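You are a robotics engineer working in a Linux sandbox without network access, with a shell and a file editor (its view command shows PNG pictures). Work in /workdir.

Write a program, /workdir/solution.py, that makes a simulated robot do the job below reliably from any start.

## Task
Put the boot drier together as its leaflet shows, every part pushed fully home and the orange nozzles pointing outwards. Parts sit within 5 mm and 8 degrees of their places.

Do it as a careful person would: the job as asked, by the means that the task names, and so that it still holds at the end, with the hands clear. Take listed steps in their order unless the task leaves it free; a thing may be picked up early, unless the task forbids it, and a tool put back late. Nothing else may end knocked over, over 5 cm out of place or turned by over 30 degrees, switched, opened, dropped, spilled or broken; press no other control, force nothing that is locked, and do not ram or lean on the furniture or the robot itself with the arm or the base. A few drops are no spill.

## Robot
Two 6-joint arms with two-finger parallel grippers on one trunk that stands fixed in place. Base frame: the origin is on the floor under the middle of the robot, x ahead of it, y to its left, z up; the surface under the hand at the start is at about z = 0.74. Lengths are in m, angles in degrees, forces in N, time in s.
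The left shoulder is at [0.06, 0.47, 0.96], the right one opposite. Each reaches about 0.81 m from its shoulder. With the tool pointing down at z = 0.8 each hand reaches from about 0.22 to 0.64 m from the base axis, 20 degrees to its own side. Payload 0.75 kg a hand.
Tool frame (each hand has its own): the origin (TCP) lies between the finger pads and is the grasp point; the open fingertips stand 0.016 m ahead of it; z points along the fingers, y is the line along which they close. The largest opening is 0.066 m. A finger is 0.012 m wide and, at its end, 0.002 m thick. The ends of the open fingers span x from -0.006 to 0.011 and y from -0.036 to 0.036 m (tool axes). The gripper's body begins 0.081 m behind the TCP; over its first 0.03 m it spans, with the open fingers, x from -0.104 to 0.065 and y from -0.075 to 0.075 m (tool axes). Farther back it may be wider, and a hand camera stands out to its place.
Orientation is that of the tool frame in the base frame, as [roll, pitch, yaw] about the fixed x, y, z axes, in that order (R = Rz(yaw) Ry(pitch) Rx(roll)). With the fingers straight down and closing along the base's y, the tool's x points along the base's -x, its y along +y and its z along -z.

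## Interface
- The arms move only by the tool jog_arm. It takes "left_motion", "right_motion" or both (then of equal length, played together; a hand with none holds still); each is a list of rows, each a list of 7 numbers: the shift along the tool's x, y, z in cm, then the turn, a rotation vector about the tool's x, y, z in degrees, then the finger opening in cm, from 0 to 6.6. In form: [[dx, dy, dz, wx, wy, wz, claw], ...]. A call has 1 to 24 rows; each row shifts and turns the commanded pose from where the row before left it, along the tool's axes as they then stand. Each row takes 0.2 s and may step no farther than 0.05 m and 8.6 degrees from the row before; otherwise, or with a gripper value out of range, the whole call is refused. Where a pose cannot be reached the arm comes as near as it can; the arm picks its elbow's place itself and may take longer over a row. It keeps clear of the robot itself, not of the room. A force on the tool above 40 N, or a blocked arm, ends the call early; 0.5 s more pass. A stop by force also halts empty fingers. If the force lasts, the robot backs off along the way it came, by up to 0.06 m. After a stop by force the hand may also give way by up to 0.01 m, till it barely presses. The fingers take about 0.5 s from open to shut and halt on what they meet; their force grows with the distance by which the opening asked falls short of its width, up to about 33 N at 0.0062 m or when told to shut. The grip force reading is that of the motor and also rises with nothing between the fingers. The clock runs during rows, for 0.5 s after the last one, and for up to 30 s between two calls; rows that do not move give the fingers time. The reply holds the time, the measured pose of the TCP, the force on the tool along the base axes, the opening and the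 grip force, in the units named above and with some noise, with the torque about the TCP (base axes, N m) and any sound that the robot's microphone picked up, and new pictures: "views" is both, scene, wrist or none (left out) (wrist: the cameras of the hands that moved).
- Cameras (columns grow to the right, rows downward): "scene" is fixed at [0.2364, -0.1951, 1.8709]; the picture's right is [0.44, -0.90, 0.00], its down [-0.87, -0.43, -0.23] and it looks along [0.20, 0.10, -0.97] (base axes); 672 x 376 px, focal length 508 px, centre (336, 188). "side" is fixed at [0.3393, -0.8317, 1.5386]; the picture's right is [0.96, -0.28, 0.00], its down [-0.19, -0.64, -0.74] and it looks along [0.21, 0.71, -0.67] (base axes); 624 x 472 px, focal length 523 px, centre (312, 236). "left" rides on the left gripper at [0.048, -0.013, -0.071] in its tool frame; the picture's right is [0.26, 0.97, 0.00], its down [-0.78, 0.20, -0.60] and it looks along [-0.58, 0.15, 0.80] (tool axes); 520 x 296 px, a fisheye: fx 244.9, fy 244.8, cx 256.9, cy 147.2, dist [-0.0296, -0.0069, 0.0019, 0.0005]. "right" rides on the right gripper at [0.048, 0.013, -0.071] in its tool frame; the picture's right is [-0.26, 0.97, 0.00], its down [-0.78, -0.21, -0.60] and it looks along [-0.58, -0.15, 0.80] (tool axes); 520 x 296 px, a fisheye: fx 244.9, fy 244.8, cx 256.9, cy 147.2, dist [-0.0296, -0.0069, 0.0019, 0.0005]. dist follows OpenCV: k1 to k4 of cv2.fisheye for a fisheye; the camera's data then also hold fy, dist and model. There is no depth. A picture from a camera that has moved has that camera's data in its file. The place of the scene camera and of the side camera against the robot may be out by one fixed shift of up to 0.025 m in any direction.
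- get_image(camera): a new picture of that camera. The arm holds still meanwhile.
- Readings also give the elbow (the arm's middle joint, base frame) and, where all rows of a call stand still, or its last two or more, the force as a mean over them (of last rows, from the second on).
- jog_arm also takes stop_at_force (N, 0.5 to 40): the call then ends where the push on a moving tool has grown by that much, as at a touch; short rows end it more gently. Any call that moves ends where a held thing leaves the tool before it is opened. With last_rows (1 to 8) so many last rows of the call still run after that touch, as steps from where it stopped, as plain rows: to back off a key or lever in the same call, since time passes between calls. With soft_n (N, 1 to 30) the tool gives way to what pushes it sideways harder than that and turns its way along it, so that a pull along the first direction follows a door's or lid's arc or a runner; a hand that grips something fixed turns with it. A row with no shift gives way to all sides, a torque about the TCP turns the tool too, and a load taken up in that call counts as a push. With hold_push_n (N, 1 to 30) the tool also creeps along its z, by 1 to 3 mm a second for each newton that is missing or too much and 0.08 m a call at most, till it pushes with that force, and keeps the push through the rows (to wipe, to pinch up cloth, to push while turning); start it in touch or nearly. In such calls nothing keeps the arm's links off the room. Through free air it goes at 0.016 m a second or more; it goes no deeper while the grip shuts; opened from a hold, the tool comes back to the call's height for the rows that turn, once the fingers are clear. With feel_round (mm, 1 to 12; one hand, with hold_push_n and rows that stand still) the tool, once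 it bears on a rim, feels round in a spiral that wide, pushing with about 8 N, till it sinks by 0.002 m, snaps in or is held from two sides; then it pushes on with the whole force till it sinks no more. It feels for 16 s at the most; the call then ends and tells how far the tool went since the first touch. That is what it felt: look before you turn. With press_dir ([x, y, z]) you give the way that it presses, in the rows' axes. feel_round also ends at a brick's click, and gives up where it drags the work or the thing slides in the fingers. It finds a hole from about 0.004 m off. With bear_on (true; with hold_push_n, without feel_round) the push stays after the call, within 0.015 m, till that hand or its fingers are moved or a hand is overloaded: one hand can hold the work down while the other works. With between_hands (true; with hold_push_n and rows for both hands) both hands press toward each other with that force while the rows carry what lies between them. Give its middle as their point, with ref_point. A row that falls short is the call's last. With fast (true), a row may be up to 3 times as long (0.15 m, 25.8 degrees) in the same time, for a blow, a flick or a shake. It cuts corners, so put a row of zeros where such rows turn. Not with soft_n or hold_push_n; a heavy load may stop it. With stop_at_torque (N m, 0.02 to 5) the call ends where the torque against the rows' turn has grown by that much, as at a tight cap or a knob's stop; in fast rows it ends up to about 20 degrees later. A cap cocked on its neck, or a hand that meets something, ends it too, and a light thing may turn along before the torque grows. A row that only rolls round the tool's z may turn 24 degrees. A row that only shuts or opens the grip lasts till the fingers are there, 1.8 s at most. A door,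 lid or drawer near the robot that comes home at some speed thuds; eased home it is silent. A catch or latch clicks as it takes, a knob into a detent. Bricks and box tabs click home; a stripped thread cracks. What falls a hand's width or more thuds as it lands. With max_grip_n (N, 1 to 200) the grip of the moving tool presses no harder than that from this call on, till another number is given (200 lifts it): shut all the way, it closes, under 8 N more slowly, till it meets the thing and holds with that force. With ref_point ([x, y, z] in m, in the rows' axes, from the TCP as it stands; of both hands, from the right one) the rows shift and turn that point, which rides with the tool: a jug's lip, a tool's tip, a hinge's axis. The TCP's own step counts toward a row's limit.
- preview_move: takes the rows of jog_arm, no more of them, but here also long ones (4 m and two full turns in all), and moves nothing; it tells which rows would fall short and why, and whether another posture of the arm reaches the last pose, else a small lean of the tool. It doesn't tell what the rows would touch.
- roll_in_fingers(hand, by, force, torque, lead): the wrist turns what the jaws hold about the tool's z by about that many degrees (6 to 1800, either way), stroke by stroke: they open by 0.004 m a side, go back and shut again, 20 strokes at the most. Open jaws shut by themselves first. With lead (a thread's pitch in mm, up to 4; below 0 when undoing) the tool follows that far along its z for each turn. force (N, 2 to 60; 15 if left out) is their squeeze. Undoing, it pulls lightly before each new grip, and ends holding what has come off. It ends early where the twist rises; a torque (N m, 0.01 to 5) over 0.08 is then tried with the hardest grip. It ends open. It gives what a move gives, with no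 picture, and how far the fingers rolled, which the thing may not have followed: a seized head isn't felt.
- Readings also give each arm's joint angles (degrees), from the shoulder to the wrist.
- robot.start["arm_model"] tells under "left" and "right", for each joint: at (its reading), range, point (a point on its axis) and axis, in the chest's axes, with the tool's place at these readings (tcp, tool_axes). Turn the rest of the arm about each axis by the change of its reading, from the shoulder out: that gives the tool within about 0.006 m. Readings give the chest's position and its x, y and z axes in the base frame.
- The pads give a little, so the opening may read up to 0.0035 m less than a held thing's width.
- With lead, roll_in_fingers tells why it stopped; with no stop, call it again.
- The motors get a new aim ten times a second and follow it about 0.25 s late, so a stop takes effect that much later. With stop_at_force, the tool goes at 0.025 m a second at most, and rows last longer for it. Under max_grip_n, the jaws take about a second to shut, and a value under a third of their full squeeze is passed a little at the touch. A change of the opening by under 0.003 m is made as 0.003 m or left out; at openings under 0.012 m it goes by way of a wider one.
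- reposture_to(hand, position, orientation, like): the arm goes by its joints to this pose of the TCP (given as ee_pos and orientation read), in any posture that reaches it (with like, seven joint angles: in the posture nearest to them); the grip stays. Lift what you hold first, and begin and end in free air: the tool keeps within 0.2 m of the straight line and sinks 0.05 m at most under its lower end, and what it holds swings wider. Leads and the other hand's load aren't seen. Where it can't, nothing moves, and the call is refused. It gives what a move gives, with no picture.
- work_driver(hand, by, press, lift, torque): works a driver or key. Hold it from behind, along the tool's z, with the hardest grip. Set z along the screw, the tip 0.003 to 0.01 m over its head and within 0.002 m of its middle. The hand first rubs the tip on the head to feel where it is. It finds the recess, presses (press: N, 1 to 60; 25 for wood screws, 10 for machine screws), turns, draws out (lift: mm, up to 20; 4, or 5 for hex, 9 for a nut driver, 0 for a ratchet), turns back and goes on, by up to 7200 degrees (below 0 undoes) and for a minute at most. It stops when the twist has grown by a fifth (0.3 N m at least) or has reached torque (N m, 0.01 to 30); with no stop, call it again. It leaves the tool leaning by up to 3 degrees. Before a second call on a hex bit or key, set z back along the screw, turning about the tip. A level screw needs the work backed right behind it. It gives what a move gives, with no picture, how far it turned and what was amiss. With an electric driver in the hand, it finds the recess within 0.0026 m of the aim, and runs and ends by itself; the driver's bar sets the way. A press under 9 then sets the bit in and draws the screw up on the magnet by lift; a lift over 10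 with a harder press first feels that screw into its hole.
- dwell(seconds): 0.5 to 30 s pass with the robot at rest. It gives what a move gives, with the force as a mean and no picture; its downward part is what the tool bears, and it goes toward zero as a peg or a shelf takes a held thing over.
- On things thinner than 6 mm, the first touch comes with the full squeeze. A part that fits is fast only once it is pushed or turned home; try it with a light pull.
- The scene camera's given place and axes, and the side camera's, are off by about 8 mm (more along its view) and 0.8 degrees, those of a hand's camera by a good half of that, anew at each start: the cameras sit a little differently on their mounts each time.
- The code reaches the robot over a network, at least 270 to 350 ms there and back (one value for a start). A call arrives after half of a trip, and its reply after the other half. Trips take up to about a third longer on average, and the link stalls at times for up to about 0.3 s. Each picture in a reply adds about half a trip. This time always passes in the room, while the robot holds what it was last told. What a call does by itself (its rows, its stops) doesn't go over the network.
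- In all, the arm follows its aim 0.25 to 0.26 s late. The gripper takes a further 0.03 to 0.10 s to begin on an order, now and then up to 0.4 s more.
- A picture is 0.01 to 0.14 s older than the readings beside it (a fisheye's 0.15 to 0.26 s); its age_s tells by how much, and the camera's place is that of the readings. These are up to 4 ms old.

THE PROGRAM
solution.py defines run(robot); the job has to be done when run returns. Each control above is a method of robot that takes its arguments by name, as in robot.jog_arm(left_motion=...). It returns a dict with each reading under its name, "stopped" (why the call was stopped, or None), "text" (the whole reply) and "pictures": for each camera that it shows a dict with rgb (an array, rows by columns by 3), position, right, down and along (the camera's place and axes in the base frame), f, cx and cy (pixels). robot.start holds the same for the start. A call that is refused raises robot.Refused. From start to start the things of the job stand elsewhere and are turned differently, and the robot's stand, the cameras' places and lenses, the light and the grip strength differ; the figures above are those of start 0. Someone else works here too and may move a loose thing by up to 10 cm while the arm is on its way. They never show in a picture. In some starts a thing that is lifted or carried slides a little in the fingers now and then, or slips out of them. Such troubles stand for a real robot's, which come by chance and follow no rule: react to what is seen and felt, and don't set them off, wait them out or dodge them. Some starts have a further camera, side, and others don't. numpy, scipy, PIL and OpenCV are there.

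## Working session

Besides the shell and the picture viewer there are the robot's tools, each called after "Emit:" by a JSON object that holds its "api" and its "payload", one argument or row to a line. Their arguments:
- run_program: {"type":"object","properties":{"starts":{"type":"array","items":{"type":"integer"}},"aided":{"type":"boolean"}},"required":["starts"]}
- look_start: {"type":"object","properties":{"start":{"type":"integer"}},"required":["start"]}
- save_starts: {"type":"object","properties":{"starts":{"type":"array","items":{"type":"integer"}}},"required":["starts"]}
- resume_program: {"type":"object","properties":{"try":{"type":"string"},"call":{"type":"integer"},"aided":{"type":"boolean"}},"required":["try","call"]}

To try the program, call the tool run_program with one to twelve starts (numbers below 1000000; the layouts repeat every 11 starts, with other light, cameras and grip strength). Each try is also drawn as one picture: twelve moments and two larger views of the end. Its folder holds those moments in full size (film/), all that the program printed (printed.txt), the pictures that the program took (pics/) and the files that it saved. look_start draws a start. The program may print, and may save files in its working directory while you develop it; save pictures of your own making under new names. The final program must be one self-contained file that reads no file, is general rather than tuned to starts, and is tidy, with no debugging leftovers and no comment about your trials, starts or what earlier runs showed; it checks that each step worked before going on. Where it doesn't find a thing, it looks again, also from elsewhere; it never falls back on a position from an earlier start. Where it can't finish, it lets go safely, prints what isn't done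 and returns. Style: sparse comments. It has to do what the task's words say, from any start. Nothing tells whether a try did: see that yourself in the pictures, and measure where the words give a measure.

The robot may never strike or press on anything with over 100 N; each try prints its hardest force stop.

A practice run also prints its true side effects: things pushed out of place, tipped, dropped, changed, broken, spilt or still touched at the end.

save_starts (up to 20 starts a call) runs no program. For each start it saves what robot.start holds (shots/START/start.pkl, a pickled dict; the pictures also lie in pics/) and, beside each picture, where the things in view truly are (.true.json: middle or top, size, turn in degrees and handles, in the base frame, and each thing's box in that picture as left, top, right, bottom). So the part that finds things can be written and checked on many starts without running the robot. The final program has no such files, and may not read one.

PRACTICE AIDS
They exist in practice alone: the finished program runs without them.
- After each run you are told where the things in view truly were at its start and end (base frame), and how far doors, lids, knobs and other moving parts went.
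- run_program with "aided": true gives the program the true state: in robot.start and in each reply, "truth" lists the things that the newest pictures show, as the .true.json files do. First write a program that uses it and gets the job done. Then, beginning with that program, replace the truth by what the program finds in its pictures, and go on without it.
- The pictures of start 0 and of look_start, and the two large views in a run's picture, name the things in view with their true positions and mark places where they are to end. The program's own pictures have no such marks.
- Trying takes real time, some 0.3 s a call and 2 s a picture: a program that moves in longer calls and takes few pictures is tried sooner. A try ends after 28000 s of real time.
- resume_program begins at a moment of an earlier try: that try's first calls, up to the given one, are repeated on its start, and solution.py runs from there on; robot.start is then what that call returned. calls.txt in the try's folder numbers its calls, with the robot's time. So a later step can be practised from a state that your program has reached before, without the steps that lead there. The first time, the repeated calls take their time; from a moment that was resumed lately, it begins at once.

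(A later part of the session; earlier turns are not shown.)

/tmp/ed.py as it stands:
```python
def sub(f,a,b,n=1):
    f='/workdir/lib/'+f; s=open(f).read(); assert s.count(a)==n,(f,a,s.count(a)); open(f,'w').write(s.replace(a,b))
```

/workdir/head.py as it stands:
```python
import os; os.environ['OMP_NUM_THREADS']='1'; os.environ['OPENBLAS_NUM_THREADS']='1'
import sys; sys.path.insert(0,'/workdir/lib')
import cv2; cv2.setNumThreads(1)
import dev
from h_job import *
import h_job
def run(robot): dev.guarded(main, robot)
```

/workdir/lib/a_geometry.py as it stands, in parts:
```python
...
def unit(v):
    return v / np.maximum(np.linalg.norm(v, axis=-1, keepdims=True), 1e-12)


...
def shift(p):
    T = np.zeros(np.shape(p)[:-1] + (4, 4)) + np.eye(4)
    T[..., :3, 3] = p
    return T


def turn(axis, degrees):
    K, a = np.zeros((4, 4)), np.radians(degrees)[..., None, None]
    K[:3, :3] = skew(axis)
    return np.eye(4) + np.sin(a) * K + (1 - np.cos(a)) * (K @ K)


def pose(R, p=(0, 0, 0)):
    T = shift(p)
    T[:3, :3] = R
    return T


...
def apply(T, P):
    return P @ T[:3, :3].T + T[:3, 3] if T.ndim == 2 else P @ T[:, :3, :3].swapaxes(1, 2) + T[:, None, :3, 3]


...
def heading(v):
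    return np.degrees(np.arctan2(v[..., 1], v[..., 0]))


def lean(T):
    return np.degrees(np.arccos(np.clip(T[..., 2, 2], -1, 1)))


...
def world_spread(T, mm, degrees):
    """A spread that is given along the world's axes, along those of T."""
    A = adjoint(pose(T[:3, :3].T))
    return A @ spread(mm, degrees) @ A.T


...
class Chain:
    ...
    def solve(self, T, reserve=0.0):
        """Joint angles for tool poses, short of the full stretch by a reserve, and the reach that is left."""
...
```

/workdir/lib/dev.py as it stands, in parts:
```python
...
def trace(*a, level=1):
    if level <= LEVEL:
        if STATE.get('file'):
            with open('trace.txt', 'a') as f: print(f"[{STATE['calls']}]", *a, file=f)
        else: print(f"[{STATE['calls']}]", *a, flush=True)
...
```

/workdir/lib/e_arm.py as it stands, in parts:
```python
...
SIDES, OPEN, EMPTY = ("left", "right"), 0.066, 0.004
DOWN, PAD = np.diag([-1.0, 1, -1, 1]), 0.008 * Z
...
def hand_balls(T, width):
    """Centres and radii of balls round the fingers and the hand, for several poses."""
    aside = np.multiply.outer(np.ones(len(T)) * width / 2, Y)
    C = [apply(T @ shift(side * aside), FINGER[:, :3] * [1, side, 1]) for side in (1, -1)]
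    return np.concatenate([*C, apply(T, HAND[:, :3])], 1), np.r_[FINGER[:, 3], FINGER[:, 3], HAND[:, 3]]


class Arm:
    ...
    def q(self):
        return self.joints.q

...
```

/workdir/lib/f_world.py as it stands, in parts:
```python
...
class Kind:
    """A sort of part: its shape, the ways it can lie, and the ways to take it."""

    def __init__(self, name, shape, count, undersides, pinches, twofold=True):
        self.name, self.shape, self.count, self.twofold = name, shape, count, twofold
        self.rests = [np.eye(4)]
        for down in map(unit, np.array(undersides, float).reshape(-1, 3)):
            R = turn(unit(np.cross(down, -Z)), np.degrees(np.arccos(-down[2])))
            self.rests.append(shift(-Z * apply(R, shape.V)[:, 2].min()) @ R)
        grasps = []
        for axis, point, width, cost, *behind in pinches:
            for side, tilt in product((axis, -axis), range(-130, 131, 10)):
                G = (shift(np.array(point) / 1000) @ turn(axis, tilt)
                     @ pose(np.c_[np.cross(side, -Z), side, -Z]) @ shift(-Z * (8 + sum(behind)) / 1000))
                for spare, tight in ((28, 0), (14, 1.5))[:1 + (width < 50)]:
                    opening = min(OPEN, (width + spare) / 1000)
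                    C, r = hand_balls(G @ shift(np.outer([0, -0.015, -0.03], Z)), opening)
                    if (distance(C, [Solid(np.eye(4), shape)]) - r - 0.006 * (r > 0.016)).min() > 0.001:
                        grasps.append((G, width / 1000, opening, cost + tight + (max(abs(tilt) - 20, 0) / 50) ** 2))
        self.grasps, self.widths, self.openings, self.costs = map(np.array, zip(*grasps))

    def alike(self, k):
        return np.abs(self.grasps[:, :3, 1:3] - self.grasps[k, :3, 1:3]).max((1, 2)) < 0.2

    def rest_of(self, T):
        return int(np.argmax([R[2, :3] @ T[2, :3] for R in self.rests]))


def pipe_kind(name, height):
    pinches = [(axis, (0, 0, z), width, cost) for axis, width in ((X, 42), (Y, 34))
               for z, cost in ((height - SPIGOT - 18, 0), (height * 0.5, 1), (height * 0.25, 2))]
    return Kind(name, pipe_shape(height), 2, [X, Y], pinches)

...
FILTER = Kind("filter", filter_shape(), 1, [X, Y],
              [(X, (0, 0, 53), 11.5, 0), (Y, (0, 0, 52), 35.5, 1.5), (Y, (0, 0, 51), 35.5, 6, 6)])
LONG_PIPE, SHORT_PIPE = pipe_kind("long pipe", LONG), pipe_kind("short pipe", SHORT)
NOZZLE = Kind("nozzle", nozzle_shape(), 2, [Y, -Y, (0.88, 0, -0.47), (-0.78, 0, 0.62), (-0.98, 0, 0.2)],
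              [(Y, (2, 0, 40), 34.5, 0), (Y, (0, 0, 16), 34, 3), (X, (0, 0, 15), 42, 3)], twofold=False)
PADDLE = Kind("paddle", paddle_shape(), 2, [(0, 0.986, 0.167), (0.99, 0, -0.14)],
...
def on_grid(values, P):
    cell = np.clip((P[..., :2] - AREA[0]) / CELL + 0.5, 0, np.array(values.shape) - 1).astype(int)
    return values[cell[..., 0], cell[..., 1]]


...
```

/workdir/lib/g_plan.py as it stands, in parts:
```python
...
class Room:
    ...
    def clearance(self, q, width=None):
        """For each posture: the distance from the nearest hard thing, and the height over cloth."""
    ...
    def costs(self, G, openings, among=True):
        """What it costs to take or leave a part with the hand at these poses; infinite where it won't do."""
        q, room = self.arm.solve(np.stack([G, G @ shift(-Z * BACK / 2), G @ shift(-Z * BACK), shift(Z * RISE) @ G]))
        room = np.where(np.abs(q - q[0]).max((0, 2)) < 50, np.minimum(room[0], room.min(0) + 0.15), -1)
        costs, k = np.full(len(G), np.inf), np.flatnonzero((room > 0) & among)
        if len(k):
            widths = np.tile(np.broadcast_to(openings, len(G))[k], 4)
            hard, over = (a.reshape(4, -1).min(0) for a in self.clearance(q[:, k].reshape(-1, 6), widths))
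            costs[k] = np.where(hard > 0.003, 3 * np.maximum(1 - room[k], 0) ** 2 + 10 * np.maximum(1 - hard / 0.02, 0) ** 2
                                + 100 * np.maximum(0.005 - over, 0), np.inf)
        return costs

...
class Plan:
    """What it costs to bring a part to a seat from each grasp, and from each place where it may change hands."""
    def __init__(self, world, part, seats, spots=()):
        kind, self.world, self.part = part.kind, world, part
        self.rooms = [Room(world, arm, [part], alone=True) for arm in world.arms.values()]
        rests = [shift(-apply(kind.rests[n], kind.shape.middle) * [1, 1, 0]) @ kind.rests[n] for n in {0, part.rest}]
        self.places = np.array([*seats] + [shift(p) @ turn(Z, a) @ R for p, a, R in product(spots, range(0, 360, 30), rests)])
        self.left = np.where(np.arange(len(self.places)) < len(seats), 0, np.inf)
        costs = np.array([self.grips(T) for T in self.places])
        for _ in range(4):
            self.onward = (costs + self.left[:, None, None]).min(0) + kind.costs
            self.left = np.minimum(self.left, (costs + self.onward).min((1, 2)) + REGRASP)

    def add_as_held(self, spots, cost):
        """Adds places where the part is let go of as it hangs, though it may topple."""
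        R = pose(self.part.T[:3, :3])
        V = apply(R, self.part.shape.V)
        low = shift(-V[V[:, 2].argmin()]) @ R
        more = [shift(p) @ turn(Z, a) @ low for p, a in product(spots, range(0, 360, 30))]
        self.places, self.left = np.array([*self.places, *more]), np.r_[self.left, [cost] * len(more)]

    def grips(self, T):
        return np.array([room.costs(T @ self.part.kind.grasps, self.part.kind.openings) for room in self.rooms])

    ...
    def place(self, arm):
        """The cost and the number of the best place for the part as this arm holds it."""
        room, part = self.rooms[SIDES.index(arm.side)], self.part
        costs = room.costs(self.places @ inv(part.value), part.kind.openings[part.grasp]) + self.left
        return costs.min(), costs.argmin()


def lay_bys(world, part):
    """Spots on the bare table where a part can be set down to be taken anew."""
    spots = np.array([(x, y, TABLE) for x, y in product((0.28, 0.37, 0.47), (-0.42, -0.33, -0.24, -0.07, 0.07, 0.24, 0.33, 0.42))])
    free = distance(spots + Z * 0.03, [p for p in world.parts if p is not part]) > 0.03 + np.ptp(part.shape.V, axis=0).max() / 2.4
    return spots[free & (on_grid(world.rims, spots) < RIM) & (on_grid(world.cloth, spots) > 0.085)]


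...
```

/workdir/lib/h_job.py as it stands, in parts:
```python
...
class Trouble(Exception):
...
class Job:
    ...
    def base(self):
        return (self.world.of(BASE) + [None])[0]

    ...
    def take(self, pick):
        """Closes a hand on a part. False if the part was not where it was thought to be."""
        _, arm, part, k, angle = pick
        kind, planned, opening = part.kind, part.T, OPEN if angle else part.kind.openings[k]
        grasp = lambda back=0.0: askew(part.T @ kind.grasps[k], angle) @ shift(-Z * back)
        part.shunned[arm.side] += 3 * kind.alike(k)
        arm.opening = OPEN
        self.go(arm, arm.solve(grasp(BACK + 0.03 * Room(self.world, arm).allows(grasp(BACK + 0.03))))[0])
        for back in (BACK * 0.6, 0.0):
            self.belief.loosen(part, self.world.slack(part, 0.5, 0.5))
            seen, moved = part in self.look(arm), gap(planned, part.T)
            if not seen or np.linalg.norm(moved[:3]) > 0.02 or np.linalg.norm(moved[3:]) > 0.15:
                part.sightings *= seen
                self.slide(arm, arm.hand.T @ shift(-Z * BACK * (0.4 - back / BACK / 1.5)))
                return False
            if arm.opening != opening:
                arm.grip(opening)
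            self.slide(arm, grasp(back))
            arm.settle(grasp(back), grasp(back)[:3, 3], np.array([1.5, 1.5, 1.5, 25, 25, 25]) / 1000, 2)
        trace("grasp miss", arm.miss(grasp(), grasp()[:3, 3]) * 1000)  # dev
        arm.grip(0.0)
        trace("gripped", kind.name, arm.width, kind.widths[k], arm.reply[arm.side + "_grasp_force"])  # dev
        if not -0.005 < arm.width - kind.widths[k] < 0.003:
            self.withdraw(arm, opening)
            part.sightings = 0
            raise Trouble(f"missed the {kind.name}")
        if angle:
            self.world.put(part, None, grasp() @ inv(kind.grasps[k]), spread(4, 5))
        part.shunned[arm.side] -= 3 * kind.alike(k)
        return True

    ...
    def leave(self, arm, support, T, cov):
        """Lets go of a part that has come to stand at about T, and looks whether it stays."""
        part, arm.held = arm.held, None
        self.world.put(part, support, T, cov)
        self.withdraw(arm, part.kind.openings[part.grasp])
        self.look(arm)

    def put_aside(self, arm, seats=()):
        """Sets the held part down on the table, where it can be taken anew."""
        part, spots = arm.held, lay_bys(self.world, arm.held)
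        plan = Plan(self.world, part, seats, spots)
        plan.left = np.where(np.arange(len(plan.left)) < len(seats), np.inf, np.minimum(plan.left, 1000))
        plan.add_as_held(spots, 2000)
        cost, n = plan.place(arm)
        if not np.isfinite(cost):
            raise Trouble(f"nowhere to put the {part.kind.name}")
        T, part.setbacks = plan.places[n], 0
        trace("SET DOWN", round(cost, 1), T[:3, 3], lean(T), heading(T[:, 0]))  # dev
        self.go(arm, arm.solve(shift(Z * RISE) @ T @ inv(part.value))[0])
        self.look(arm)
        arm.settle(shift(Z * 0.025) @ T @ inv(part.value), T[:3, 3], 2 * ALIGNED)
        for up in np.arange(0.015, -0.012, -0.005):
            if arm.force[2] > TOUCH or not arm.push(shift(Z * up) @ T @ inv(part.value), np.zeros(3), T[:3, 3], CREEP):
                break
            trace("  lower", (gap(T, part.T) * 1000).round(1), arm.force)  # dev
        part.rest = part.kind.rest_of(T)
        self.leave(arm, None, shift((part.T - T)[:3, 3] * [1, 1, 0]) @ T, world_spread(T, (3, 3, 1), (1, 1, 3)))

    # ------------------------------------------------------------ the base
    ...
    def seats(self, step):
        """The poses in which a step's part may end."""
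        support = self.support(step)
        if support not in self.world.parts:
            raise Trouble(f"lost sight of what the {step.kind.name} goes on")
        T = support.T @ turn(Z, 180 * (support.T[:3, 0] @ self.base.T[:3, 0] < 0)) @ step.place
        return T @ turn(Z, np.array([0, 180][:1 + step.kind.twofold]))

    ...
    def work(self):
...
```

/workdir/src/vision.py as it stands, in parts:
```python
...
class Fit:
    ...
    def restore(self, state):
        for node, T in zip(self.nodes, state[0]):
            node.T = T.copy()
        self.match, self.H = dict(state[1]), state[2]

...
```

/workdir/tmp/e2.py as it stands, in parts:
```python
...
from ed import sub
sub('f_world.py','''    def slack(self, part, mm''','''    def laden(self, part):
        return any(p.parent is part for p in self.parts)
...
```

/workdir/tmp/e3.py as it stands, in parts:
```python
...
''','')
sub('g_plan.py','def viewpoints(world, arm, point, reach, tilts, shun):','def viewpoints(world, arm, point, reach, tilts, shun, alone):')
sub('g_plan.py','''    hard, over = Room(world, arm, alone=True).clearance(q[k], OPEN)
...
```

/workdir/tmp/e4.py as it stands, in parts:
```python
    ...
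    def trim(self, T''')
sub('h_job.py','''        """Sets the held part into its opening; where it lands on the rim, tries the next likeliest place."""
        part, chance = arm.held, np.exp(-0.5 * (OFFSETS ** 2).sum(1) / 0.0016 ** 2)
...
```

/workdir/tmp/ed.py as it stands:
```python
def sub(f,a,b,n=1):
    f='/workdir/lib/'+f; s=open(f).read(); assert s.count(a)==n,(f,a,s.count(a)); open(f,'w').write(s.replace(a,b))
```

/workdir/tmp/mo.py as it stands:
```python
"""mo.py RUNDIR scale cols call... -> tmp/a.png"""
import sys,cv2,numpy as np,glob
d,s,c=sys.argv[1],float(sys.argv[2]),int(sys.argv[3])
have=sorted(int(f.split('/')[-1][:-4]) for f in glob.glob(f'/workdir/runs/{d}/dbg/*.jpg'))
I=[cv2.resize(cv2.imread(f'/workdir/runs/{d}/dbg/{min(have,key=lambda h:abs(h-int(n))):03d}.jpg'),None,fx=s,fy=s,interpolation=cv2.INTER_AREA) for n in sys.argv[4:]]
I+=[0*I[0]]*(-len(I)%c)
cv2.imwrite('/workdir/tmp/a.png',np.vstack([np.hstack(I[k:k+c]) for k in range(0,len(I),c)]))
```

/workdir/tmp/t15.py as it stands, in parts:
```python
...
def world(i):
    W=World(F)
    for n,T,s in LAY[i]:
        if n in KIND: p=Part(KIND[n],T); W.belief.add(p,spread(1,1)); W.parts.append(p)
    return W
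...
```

View /workdir/tmp/a.png

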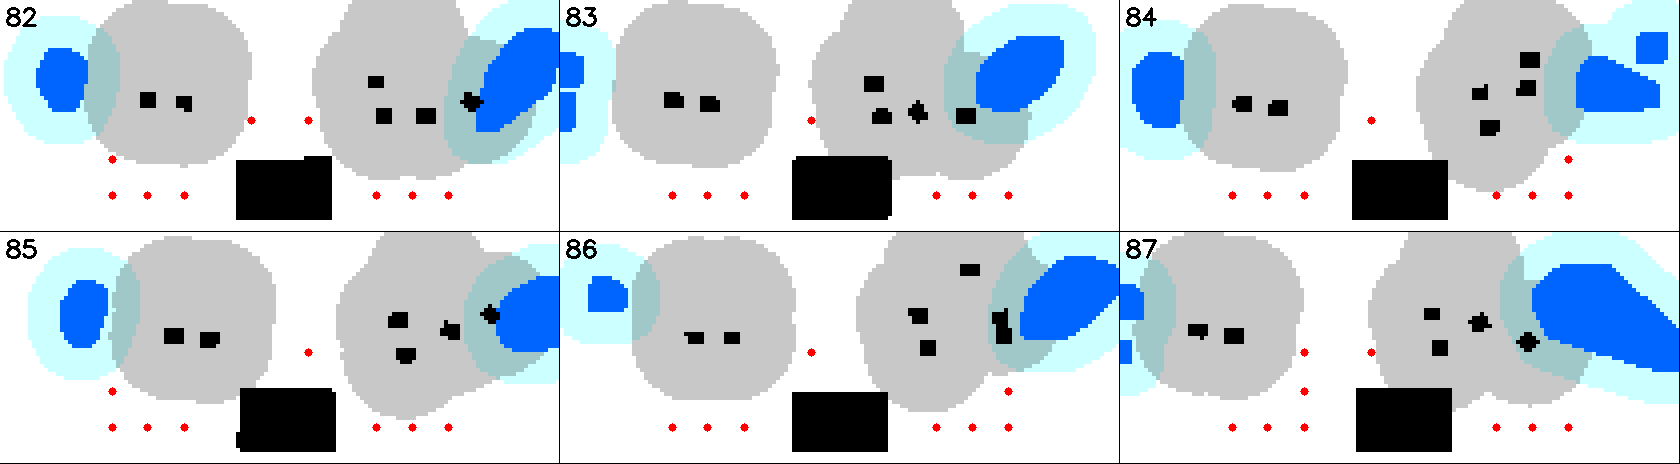

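```bash
cd /workdir && mkdir -p old/v5 && cp lib/*.py old/v5/ && sed -n 1,75p lib/a_geometry.py && cat > tmp/e1.py <<'EOF'
import sys; sys.path[:0]=['/workdir/tmp']
from ed import sub
sub('f_world.py','''        for axis, point, width, cost, *behind in pinches:
            for side, tilt in product((axis, -axis), range(-130, 131, 10)):
                G = (shift(np.array(point) / 1000) @ turn(axis, tilt)
                     @ pose(np.c_[np.cross(side, -Z), side, -Z]) @ shift(-Z * (8 + sum(behind)) / 1000))
''','''        for axis, point, width, cost, *behind in pinches:
            ahead = X if axis is Z else unit(axis * axis[2] - Z)
            for side, tilt in product((axis, -axis), range(-130, 131, 10)):
                G = (shift(np.array(point) / 1000) @ turn(axis, tilt)
                     @ pose(np.c_[np.cross(side, ahead), side, ahead]) @ shift(-Z * (8 + sum(behind)) / 1000))
''')
sub('f_world.py','''              [(X, (0, 0, 53), 11.5, 0), (Y, (0, 0, 52), 35.5, 1.5), (Y, (0, 0, 51), 35.5, 6, 6)])''',
'''              [(X, (0, 0, 53), 11.5, 0), (Y, (0, 0, 52), 35.5, 1.5), (Y, (0, 0, 51), 35.5, 6, 6), (Z, (0, 0, 30), 60, 9, 6),
               *[(X, (0, y, 30), 14, 6) for y in (-25, 25)], *[(Z, (0, y, 20), 40, 9, 6) for y in (-28, 28)]])''')
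sub('f_world.py','''              [(Y, (2, 0, 40), 34.5, 0), (Y, (0, 0, 16), 34, 3), (X, (0, 0, 15), 42, 3)], twofold=False)''',
'''              [(Y, (2, 0, 40), 34.5, 0), (Y, (0, 0, 16), 34, 3), (X, (0, 0, 15), 42, 3), (Y, (30, 0, 60), 33.5, 7),
               (unit(np.array([-0.39, 0, 0.92])), (29, 0, 60), 28.5, 6)], twofold=False)''')
EOF
python tmp/e1.py && (python tmp/t60.py 40 0 > tmp/o1.txt 2>&1 &  python tmp/t60.py 40 4 > tmp/o2.txt 2>&1; wait); cat tmp/o1.txt tmp/o2.txt
```

```text
from collections import namedtuple
from itertools import product

import cv2
import numpy as np
from scipy.sparse.csgraph import dijkstra
from scipy.spatial import ConvexHull, cKDTree
from scipy.spatial.transform import Rotation

# ---------------------------------------------------------------- geometry

X, Y, Z = np.eye(3)


def unit(v):
    return v / np.maximum(np.linalg.norm(v, axis=-1, keepdims=True), 1e-12)


def skew(v):
    return np.array([[0, -v[2], v[1]], [v[2], 0, -v[0]], [-v[1], v[0], 0]])


def shift(p):
    T = np.zeros(np.shape(p)[:-1] + (4, 4)) + np.eye(4)
    T[..., :3, 3] = p
    return T


def turn(axis, degrees):
    K, a = np.zeros((4, 4)), np.radians(degrees)[..., None, None]
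    K[:3, :3] = skew(axis)
    return np.eye(4) + np.sin(a) * K + (1 - np.cos(a)) * (K @ K)


def pose(R, p=(0, 0, 0)):
    T = shift(p)
    T[:3, :3] = R
    return T


def small(d):
    return pose(cv2.Rodrigues(np.array(d[3:], float))[0], d[:3])


def gap(A, B):
    """The shift and the rotation vector that lead from pose A to pose B, along A's axes."""
    D = inv(A) @ B
    return np.r_[D[:3, 3], Rotation.from_matrix(D[:3, :3]).as_rotvec()]


def inv(T):
    return np.linalg.inv(T)


def apply(T, P):
    return P @ T[:3, :3].T + T[:3, 3] if T.ndim == 2 else P @ T[:, :3, :3].swapaxes(1, 2) + T[:, None, :3, 3]


def adjoint(T):
    A = np.zeros((6, 6))
    A[:3, :3] = A[3:, 3:] = T[:3, :3]
    A[:3, 3:] = skew(T[:3, 3]) @ T[:3, :3]
    return A


def heading(v):
    return np.degrees(np.arctan2(v[..., 1], v[..., 0]))


def lean(T):
    return np.degrees(np.arccos(np.clip(T[..., 2, 2], -1, 1)))


def spread(mm, degrees):
    return np.diag(np.r_[np.ones(3) * mm / 1000, np.radians(np.ones(3) * degrees)] ** 2)
filter 634 grasps  finite 1.0 by rest {1: (1.0, 44.0), 2: (1.0, 19.0)} plan 7s all 27s
   no way: 
nozzle 480 grasps  finite 1.0 by rest {1: (1.0, 11.0), 2: (1.0, 23.0), 3: (1.0, 11.0), 4: (1.0, 21.0), 5: (1.0, 16.0)} plan 5s all 35s
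   no way: 
```

```bash
cd /workdir && cat > tmp/e2.py <<'EOF'
import sys; sys.path[:0]=['/workdir/tmp']
from ed import sub
sub('f_world.py','''    """A sort of part: its shape, the ways it can lie, and the ways to take it."""

    def __init__(self, name, shape, count, undersides, pinches, twofold=True):''','''    """A sort of part: its shape, the ways it can lie, and the ways to take it. Only a central grasp can push it home."""

    def __init__(self, name, shape, count, undersides, pinches, twofold=True):''')
sub('f_world.py','''        self.grasps, self.widths, self.openings, self.costs = map(np.array, zip(*grasps))
''','''        self.grasps, self.widths, self.openings, self.costs = map(np.array, zip(*grasps))
        self.central = np.linalg.norm((self.grasps @ shift(PAD))[:, :2, 3], axis=1) < 0.01
''')
sub('g_plan.py','''        costs = np.array([self.grips(T) for T in self.places])
''','''        costs, self.seats = np.array([self.grips(T) for T in self.places]), len(seats)
        costs[:self.seats, :, ~kind.central] = np.inf
''')
sub('g_plan.py','''    def add_as_held(self, spots, cost):
        """Adds places where the part is let go of as it hangs, though it may topple."""
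        R = pose(self.part.T[:3, :3])
        V = apply(R, self.part.shape.V)
        low = shift(-V[V[:, 2].argmin()]) @ R
        more = [shift(p) @ turn(Z, a) @ low for p, a in product(spots, range(0, 360, 30))]
        self.places, self.left = np.array([*self.places, *more]), np.r_[self.left, [cost] * len(more)]
''','''    def lay_by(self, arm, spots):
        """Where to set the held part down: level, as cocked as it has swung in the fingers, or else just as it hangs."""
        part, level, left = self.part, self.places[self.seats:], np.minimum(self.left[self.seats:], 1000)
        swung = part.kind.grasps[part.grasp] @ part.value
        hanging = pose(part.T[:3, :3]) @ shift(-part.shape.middle)
        hanging = [shift(p) @ turn(Z, a) @ hanging for p, a in product(spots, range(0, 360, 30))]
        self.places, self.seats = np.reshape([*level, *level @ swung, *hanging], (-1, 4, 4)), 0
        self.places[:, 2, 3] += TABLE - apply(self.places, part.shape.V)[..., 2].min(1)
        self.left = np.r_[left, left + 1 + (np.linalg.norm(gap(np.eye(4), swung)[3:]) / 0.13) ** 4, [2000] * len(hanging)]
        cost, n = self.place(arm) if len(spots) else (np.inf, None)
        trace("lay-by cost", round(cost, 1), n // len(level))  # dev
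        return self.places[n] if np.isfinite(cost) else None
''')
sub('g_plan.py','''        costs = room.costs(self.places @ inv(part.value), part.kind.openings[part.grasp]) + self.left
''','''        costs = room.costs(self.places @ inv(part.value), part.kind.openings[part.grasp]) + self.left
        if not part.kind.central[part.grasp]:
            costs[:self.seats] = np.inf
''')
sub('h_job.py','''        plan = Plan(self.world, part, seats, spots)
        plan.left = np.where(np.arange(len(plan.left)) < len(seats), np.inf, np.minimum(plan.left, 1000))
        plan.add_as_held(spots, 2000)
        cost, n = plan.place(arm)
        if not np.isfinite(cost):
            raise Trouble(f"nowhere to put the {part.kind.name}")
        T, part.setbacks = plan.places[n], 0
        trace("SET DOWN", round(cost, 1), T[:3, 3], lean(T), heading(T[:, 0]))  # dev
''','''        T, part.setbacks = Plan(self.world, part, seats, spots).lay_by(arm, spots), 0
        if T is None:
            raise Trouble(f"nowhere to put the {part.kind.name}")
        trace("SET DOWN", T[:3, 3], int(lean(T)), int(heading(T[:, 0])))  # dev
''')
sub('h_job.py','''        part.shunned[arm.side] += 3 * kind.alike(k)
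        arm.opening = OPEN
''','''        shunned = part.shunned[arm.side]
        part.shunned[arm.side] = shunned + (3 + shunned) * kind.alike(k)
        arm.opening = OPEN
''')
sub('h_job.py','''        part.shunned[arm.side] -= 3 * kind.alike(k)
''','''        part.shunned[arm.side] = shunned
''')
sub('g_plan.py','''            hard, over = (a.reshape(4, -1).min(0) for a in self.clearance(q[:, k].reshape(-1, 6), widths))
''','''            hard, over = (a.reshape(4, -1).min(0) for a in self.clearance(q[:, k].reshape(-1, 6), widths))
            C, r = hand_balls(G[k], OPEN)
            over = np.minimum(over, 2 * (C[..., 2] - r - TABLE - on_grid(self.rims, C)).min(1))
''')
EOF
python tmp/e2.py && (python tmp/t60.py 40 0 > tmp/o1.txt 2>&1 &  python tmp/t60.py 40 4 > tmp/o2.txt 2>&1; wait); cat tmp/o1.txt tmp/o2.txt
```

```text
filter 634 grasps  finite 1.0 by rest {1: (1.0, 45.0), 2: (1.0, 19.0)} plan 8s all 29s
   no way: 
nozzle 480 grasps  finite 1.0 by rest {1: (1.0, 25.0), 2: (1.0, 33.0), 3: (1.0, 11.0), 4: (1.0, 28.0), 5: (1.0, 17.0)} plan 5s all 42s
   no way: 
```

```bash
cd /workdir && cat > tmp/e3.py <<'EOF'
import sys; sys.path[:0]=['/workdir/tmp']
from ed import sub
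sub('f_world.py','''        return int(np.argmax([R[2, :3] @ T[2, :3] for R in self.rests]))
''','''        return int(np.argmax([R[2, :3] @ T[2, :3] for R in self.rests]))

    def settled(self, T):
        rest = self.rests[self.rest_of(T)]
        T = T @ inv(rest)
        return shift((*T[:2, 3], TABLE)) @ turn(Z, heading(T[:, 0])) @ rest
''')
sub('h_job.py','''        part.rest = part.kind.rest_of(T)
        self.leave(arm, None, shift((part.T - T)[:3, 3] * [1, 1, 0]) @ T, world_spread(T, (3, 3, 1), (1, 1, 3)))
''','''        T, part.rest = part.kind.settled(part.T), part.kind.rest_of(part.T)
        self.leave(arm, None, T, world_spread(T, (3, 3, 1), (1, 1, 3)))
''')
sub('g_plan.py','n // len(level))  # dev','n and n // len(level))  # dev')
EOF
python tmp/e3.py; ls runs/034_start84/ck | sort -n | tr '\n' ' '; echo; ls runs/034_start85/ck | sort -n | tail -12 | tr '\n' ' '; echo;  ls runs/034_start87/ck | sort -n | tail -14 | tr '\n' ' '
cat head.py - > solution.py <<'EOF'
def main(robot):
    s=int(os.getcwd().split('start')[-1].split('_')[0])
    job=dev.restore(f'/workdir/runs/034_start{s}/ck/%d.pkl'%{84:319,85:368,87:198}[s],robot)
    for p in job.world.parts: p.shunned={s:np.zeros(len(p.kind.grasps)) for s in SIDES}
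    job.patience=14; job.steps=job.steps[:1 if s==87 else 5]
    job.work()
EOF
```

```text
0.pkl 24.pkl 41.pkl 59.pkl 77.pkl 93.pkl 113.pkl 126.pkl 129.pkl 142.pkl 155.pkl 164.pkl 180.pkl 192.pkl 213.pkl 225.pkl 235.pkl 244.pkl 255.pkl 268.pkl 274.pkl 290.pkl 301.pkl 307.pkl 319.pkl 332.pkl 346.pkl 356.pkl 366.pkl 375.pkl 388.pkl 395.pkl 405.pkl 415.pkl 423.pkl 434.pkl 446.pkl 459.pkl 468.pkl 479.pkl 488.pkl 500.pkl 509.pkl 521.pkl 530.pkl 544.pkl 554.pkl 564.pkl 576.pkl 586.pkl 610.pkl 620.pkl 632.pkl 641.pkl 652.pkl 661.pkl 667.pkl 677.pkl 688.pkl 697.pkl 709.pkl 720.pkl 733.pkl 743.pkl 749.pkl 759.pkl 
315.pkl 326.pkl 337.pkl 350.pkl 354.pkl 368.pkl 370.pkl 373.pkl 375.pkl 377.pkl 379.pkl 381.pkl 
113.pkl 132.pkl 148.pkl 167.pkl 176.pkl 179.pkl 198.pkl 200.pkl 202.pkl 205.pkl 207.pkl 209.pkl 211.pkl 214.pkl 
```

Emit:
{"api": "resume_program", "payload": {
  "try": "034_start87",
  "call": 198
}}

```text
start 87: the program ran to its end; ended at 526 s after 31 calls; force stops 0; side effects: none; picture: runs/035_start87/film.png
truly, at the start (base frame, m): boot drier base middle [0.601, 0.133, 0.777], turned -94.0 degrees; long pipe middle [0.605, 0.479, 0.823], turned -99.0 degrees; short pipe middle [0.516, 0.493, 0.788], turned -99.0 degrees; boot nozzle middle [0.555, -0.104, 0.783], turned -90.0 degrees; glove paddle middle [0.47, -0.108, 0.788], turned -90.0 degrees; long pipe middle [0.591, 0.39, 0.823], turned -99.0 degrees; short pipe middle [0.502, 0.404, 0.788], turned -99.0 degrees; boot nozzle middle [0.537, -0.222, 0.783], turned -63.0 degrees; glove paddle middle [0.483, -0.328, 0.784], turned 51.0 degrees; charcoal filter middle [0.655, -0.16, 0.774], turned -90.0 degrees; teal towel middle [0.555, 0.692, 0.761], its own corners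 [[0.572, 0.7, 0.743], [0.666, 0.731, 0.754], [0.521, 0.717, 0.777], [0.407, 0.75, 0.743]], 24% lying open; yellow t-shirt middle [0.583, -0.451, 0.772], its own corners (two of the hem, then the upper outer ends) [[0.504, -0.455, 0.741], [0.576, -0.447, 0.741], [0.632, -0.549, 0.741], [0.528, -0.374, 0.741]], the middle of its top edge [0.667, -0.473, 0.745], 21% lying open
truly, at the end (base frame, m): boot drier base middle [0.287, -0.019, 0.777], turned -91.0 degrees; long pipe middle [0.605, 0.479, 0.823], turned -99.0 degrees; short pipe middle [0.516, 0.493, 0.788], turned -99.0 degrees; boot nozzle middle [0.555, -0.104, 0.783], turned -90.0 degrees; glove paddle middle [0.47, -0.108, 0.788], turned -90.0 degrees; long pipe middle [0.591, 0.39, 0.823], turned -99.0 degrees; short pipe middle [0.502, 0.404, 0.788], turned -99.0 degrees; boot nozzle middle [0.537, -0.222, 0.783], turned -63.0 degrees; glove paddle middle [0.483, -0.328, 0.784], turned 51.0 degrees; charcoal filter middle [0.294, -0.052, 0.804], turned 93.0 degrees; yellow t-shirt middle [0.583, -0.451, 0.772], its own corners (two of the hem, then the upper outer ends) [[0.504, -0.455, 0.741], [0.576, -0.447, 0.741], [0.632, -0.549, 0.741], [0.528, -0.374, 0.741]], the middle of its top edge [0.667, -0.473, 0.745], 21% lying open; pipe tray middle [0.553, 0.442, 0.746], turned -99.0 degrees
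no way to take the filter
missed the filter
no way to take the filter
no way to take the filter
no way to take the filter
no way to take the filter
no way to take the filter
no way to take the filter
not done: filter
```

Emit:
{"api": "resume_program", "payload": {
  "try": "034_start85",
  "call": 368
}}

```text
start 85: the program ran to its end; ended at 970 s after 73 calls; force stops 0; side effects: none; picture: runs/036_start85/film.png
truly, at the start (base frame, m): boot drier base middle [0.582, -0.062, 0.777], turned -84.0 degrees; long pipe middle [0.595, 0.264, 0.823], turned -94.0 degrees; short pipe middle [0.505, 0.271, 0.788], turned -94.0 degrees; boot nozzle middle [0.555, -0.304, 0.783], turned -90.0 degrees; glove paddle middle [0.47, -0.308, 0.788], turned -90.0 degrees; long pipe middle [0.588, 0.174, 0.823], turned -94.0 degrees; short pipe middle [0.498, 0.181, 0.788], turned -94.0 degrees; boot nozzle middle [0.534, -0.407, 0.783], turned 73.0 degrees; glove paddle middle [0.574, -0.52, 0.784], turned -129.0 degrees; charcoal filter middle [0.655, -0.36, 0.774], turned -90.0 degrees; teal towel middle [0.555, 0.492, 0.761], its own corners [[0.572, 0.5, 0.743], [0.666, 0.531, 0.754], [0.521, 0.517, 0.777], [0.407, 0.55, 0.743]], 24% lying open; nozzle tray middle [0.565, -0.36, 0.748], turned -90.0 degrees
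truly, at the end (base frame, m): boot drier base middle [0.297, -0.017, 0.777], turned -89.0 degrees; long pipe middle [0.342, -0.086, 0.876], turned -89.0 degrees; short pipe middle [0.504, 0.271, 0.788], turned -95.0 degrees; boot nozzle middle [0.339, 0.067, 0.976], turned 92.0 degrees; glove paddle middle [0.47, -0.308, 0.788], turned -90.0 degrees; long pipe middle [0.34, 0.053, 0.876], turned -88.0 degrees; short pipe middle [0.496, 0.182, 0.788], turned -95.0 degrees; boot nozzle middle [0.343, -0.1, 0.976], turned -89.0 degrees; glove paddle middle [0.574, -0.52, 0.784], turned -129.0 degrees; charcoal filter middle [0.302, -0.017, 0.79], turned -89.0 degrees; teal towel middle [0.555, 0.492, 0.761], its own corners [[0.572, 0.5, 0.743], [0.666, 0.531, 0.754], [0.521, 0.517, 0.777], [0.407, 0.55, 0.743]], 24% lying open; nozzle tray middle [0.565, -0.36, 0.748], turned -90.0 degrees
```

Emit:
{"api": "resume_program", "payload": {
  "try": "034_start84",
  "call": 319
}}

```text
start 84: the program ran to its end; ended at 943 s after 93 calls; force stops 0; side effects: none; picture: runs/037_start84/film.png
truly, at the start (base frame, m): boot drier base middle [0.582, 0.045, 0.777], turned -88.0 degrees; long pipe middle [0.595, 0.373, 0.823], turned -98.0 degrees; short pipe middle [0.506, 0.386, 0.788], turned -98.0 degrees; boot nozzle middle [0.529, -0.219, 0.783], turned -86.0 degrees; glove paddle middle [0.445, -0.228, 0.788], turned -86.0 degrees; long pipe middle [0.583, 0.284, 0.823], turned -98.0 degrees; short pipe middle [0.494, 0.297, 0.788], turned -98.0 degrees; boot nozzle middle [0.542, -0.309, 0.783], turned 86.0 degrees; glove paddle middle [0.61, -0.33, 0.788], turned -92.0 degrees; charcoal filter middle [0.632, -0.268, 0.774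], turned -86.0 degrees; nozzle tray middle [0.543, -0.274, 0.748], turned -86.0 degrees
truly, at the end (base frame, m): boot drier base middle [0.286, -0.007, 0.777], turned -90.0 degrees; long pipe middle [0.33, -0.077, 0.876], turned -90.0 degrees; short pipe middle [0.506, 0.386, 0.788], turned -98.0 degrees; boot nozzle middle [0.33, -0.09, 0.976], turned -90.0 degrees; glove paddle middle [0.445, -0.227, 0.788], turned -86.0 degrees; long pipe middle [0.329, 0.063, 0.876], turned -89.0 degrees; short pipe middle [0.493, 0.297, 0.788], turned -98.0 degrees; boot nozzle middle [0.329, 0.077, 0.976], turned 91.0 degrees; glove paddle middle [0.611, -0.329, 0.788], turned -92.0 degrees; charcoal filter middle [0.29, -0.007, 0.79], turned -89.0 degrees; teal towel middle [0.555, 0.592, 0.761], its own corners [[0.572, 0.6, 0.743], [0.666, 0.631, 0.754], [0.521, 0.617, 0.777], [0.407, 0.65, 0.743]], 24% lying open; yellow t-shirt middle [0.583, -0.551, 0.772], its own corners (two of the hem, then the upper outer ends) [[0.504, -0.555, 0.741], [0.576, -0.547, 0.741], [0.632, -0.649, 0.741], [0.528, -0.474, 0.741]], the middle of its top edge [0.667, -0.573, 0.745], 21% lying open; pipe tray middle [0.544, 0.335, 0.746], turned -98.0 degrees
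```

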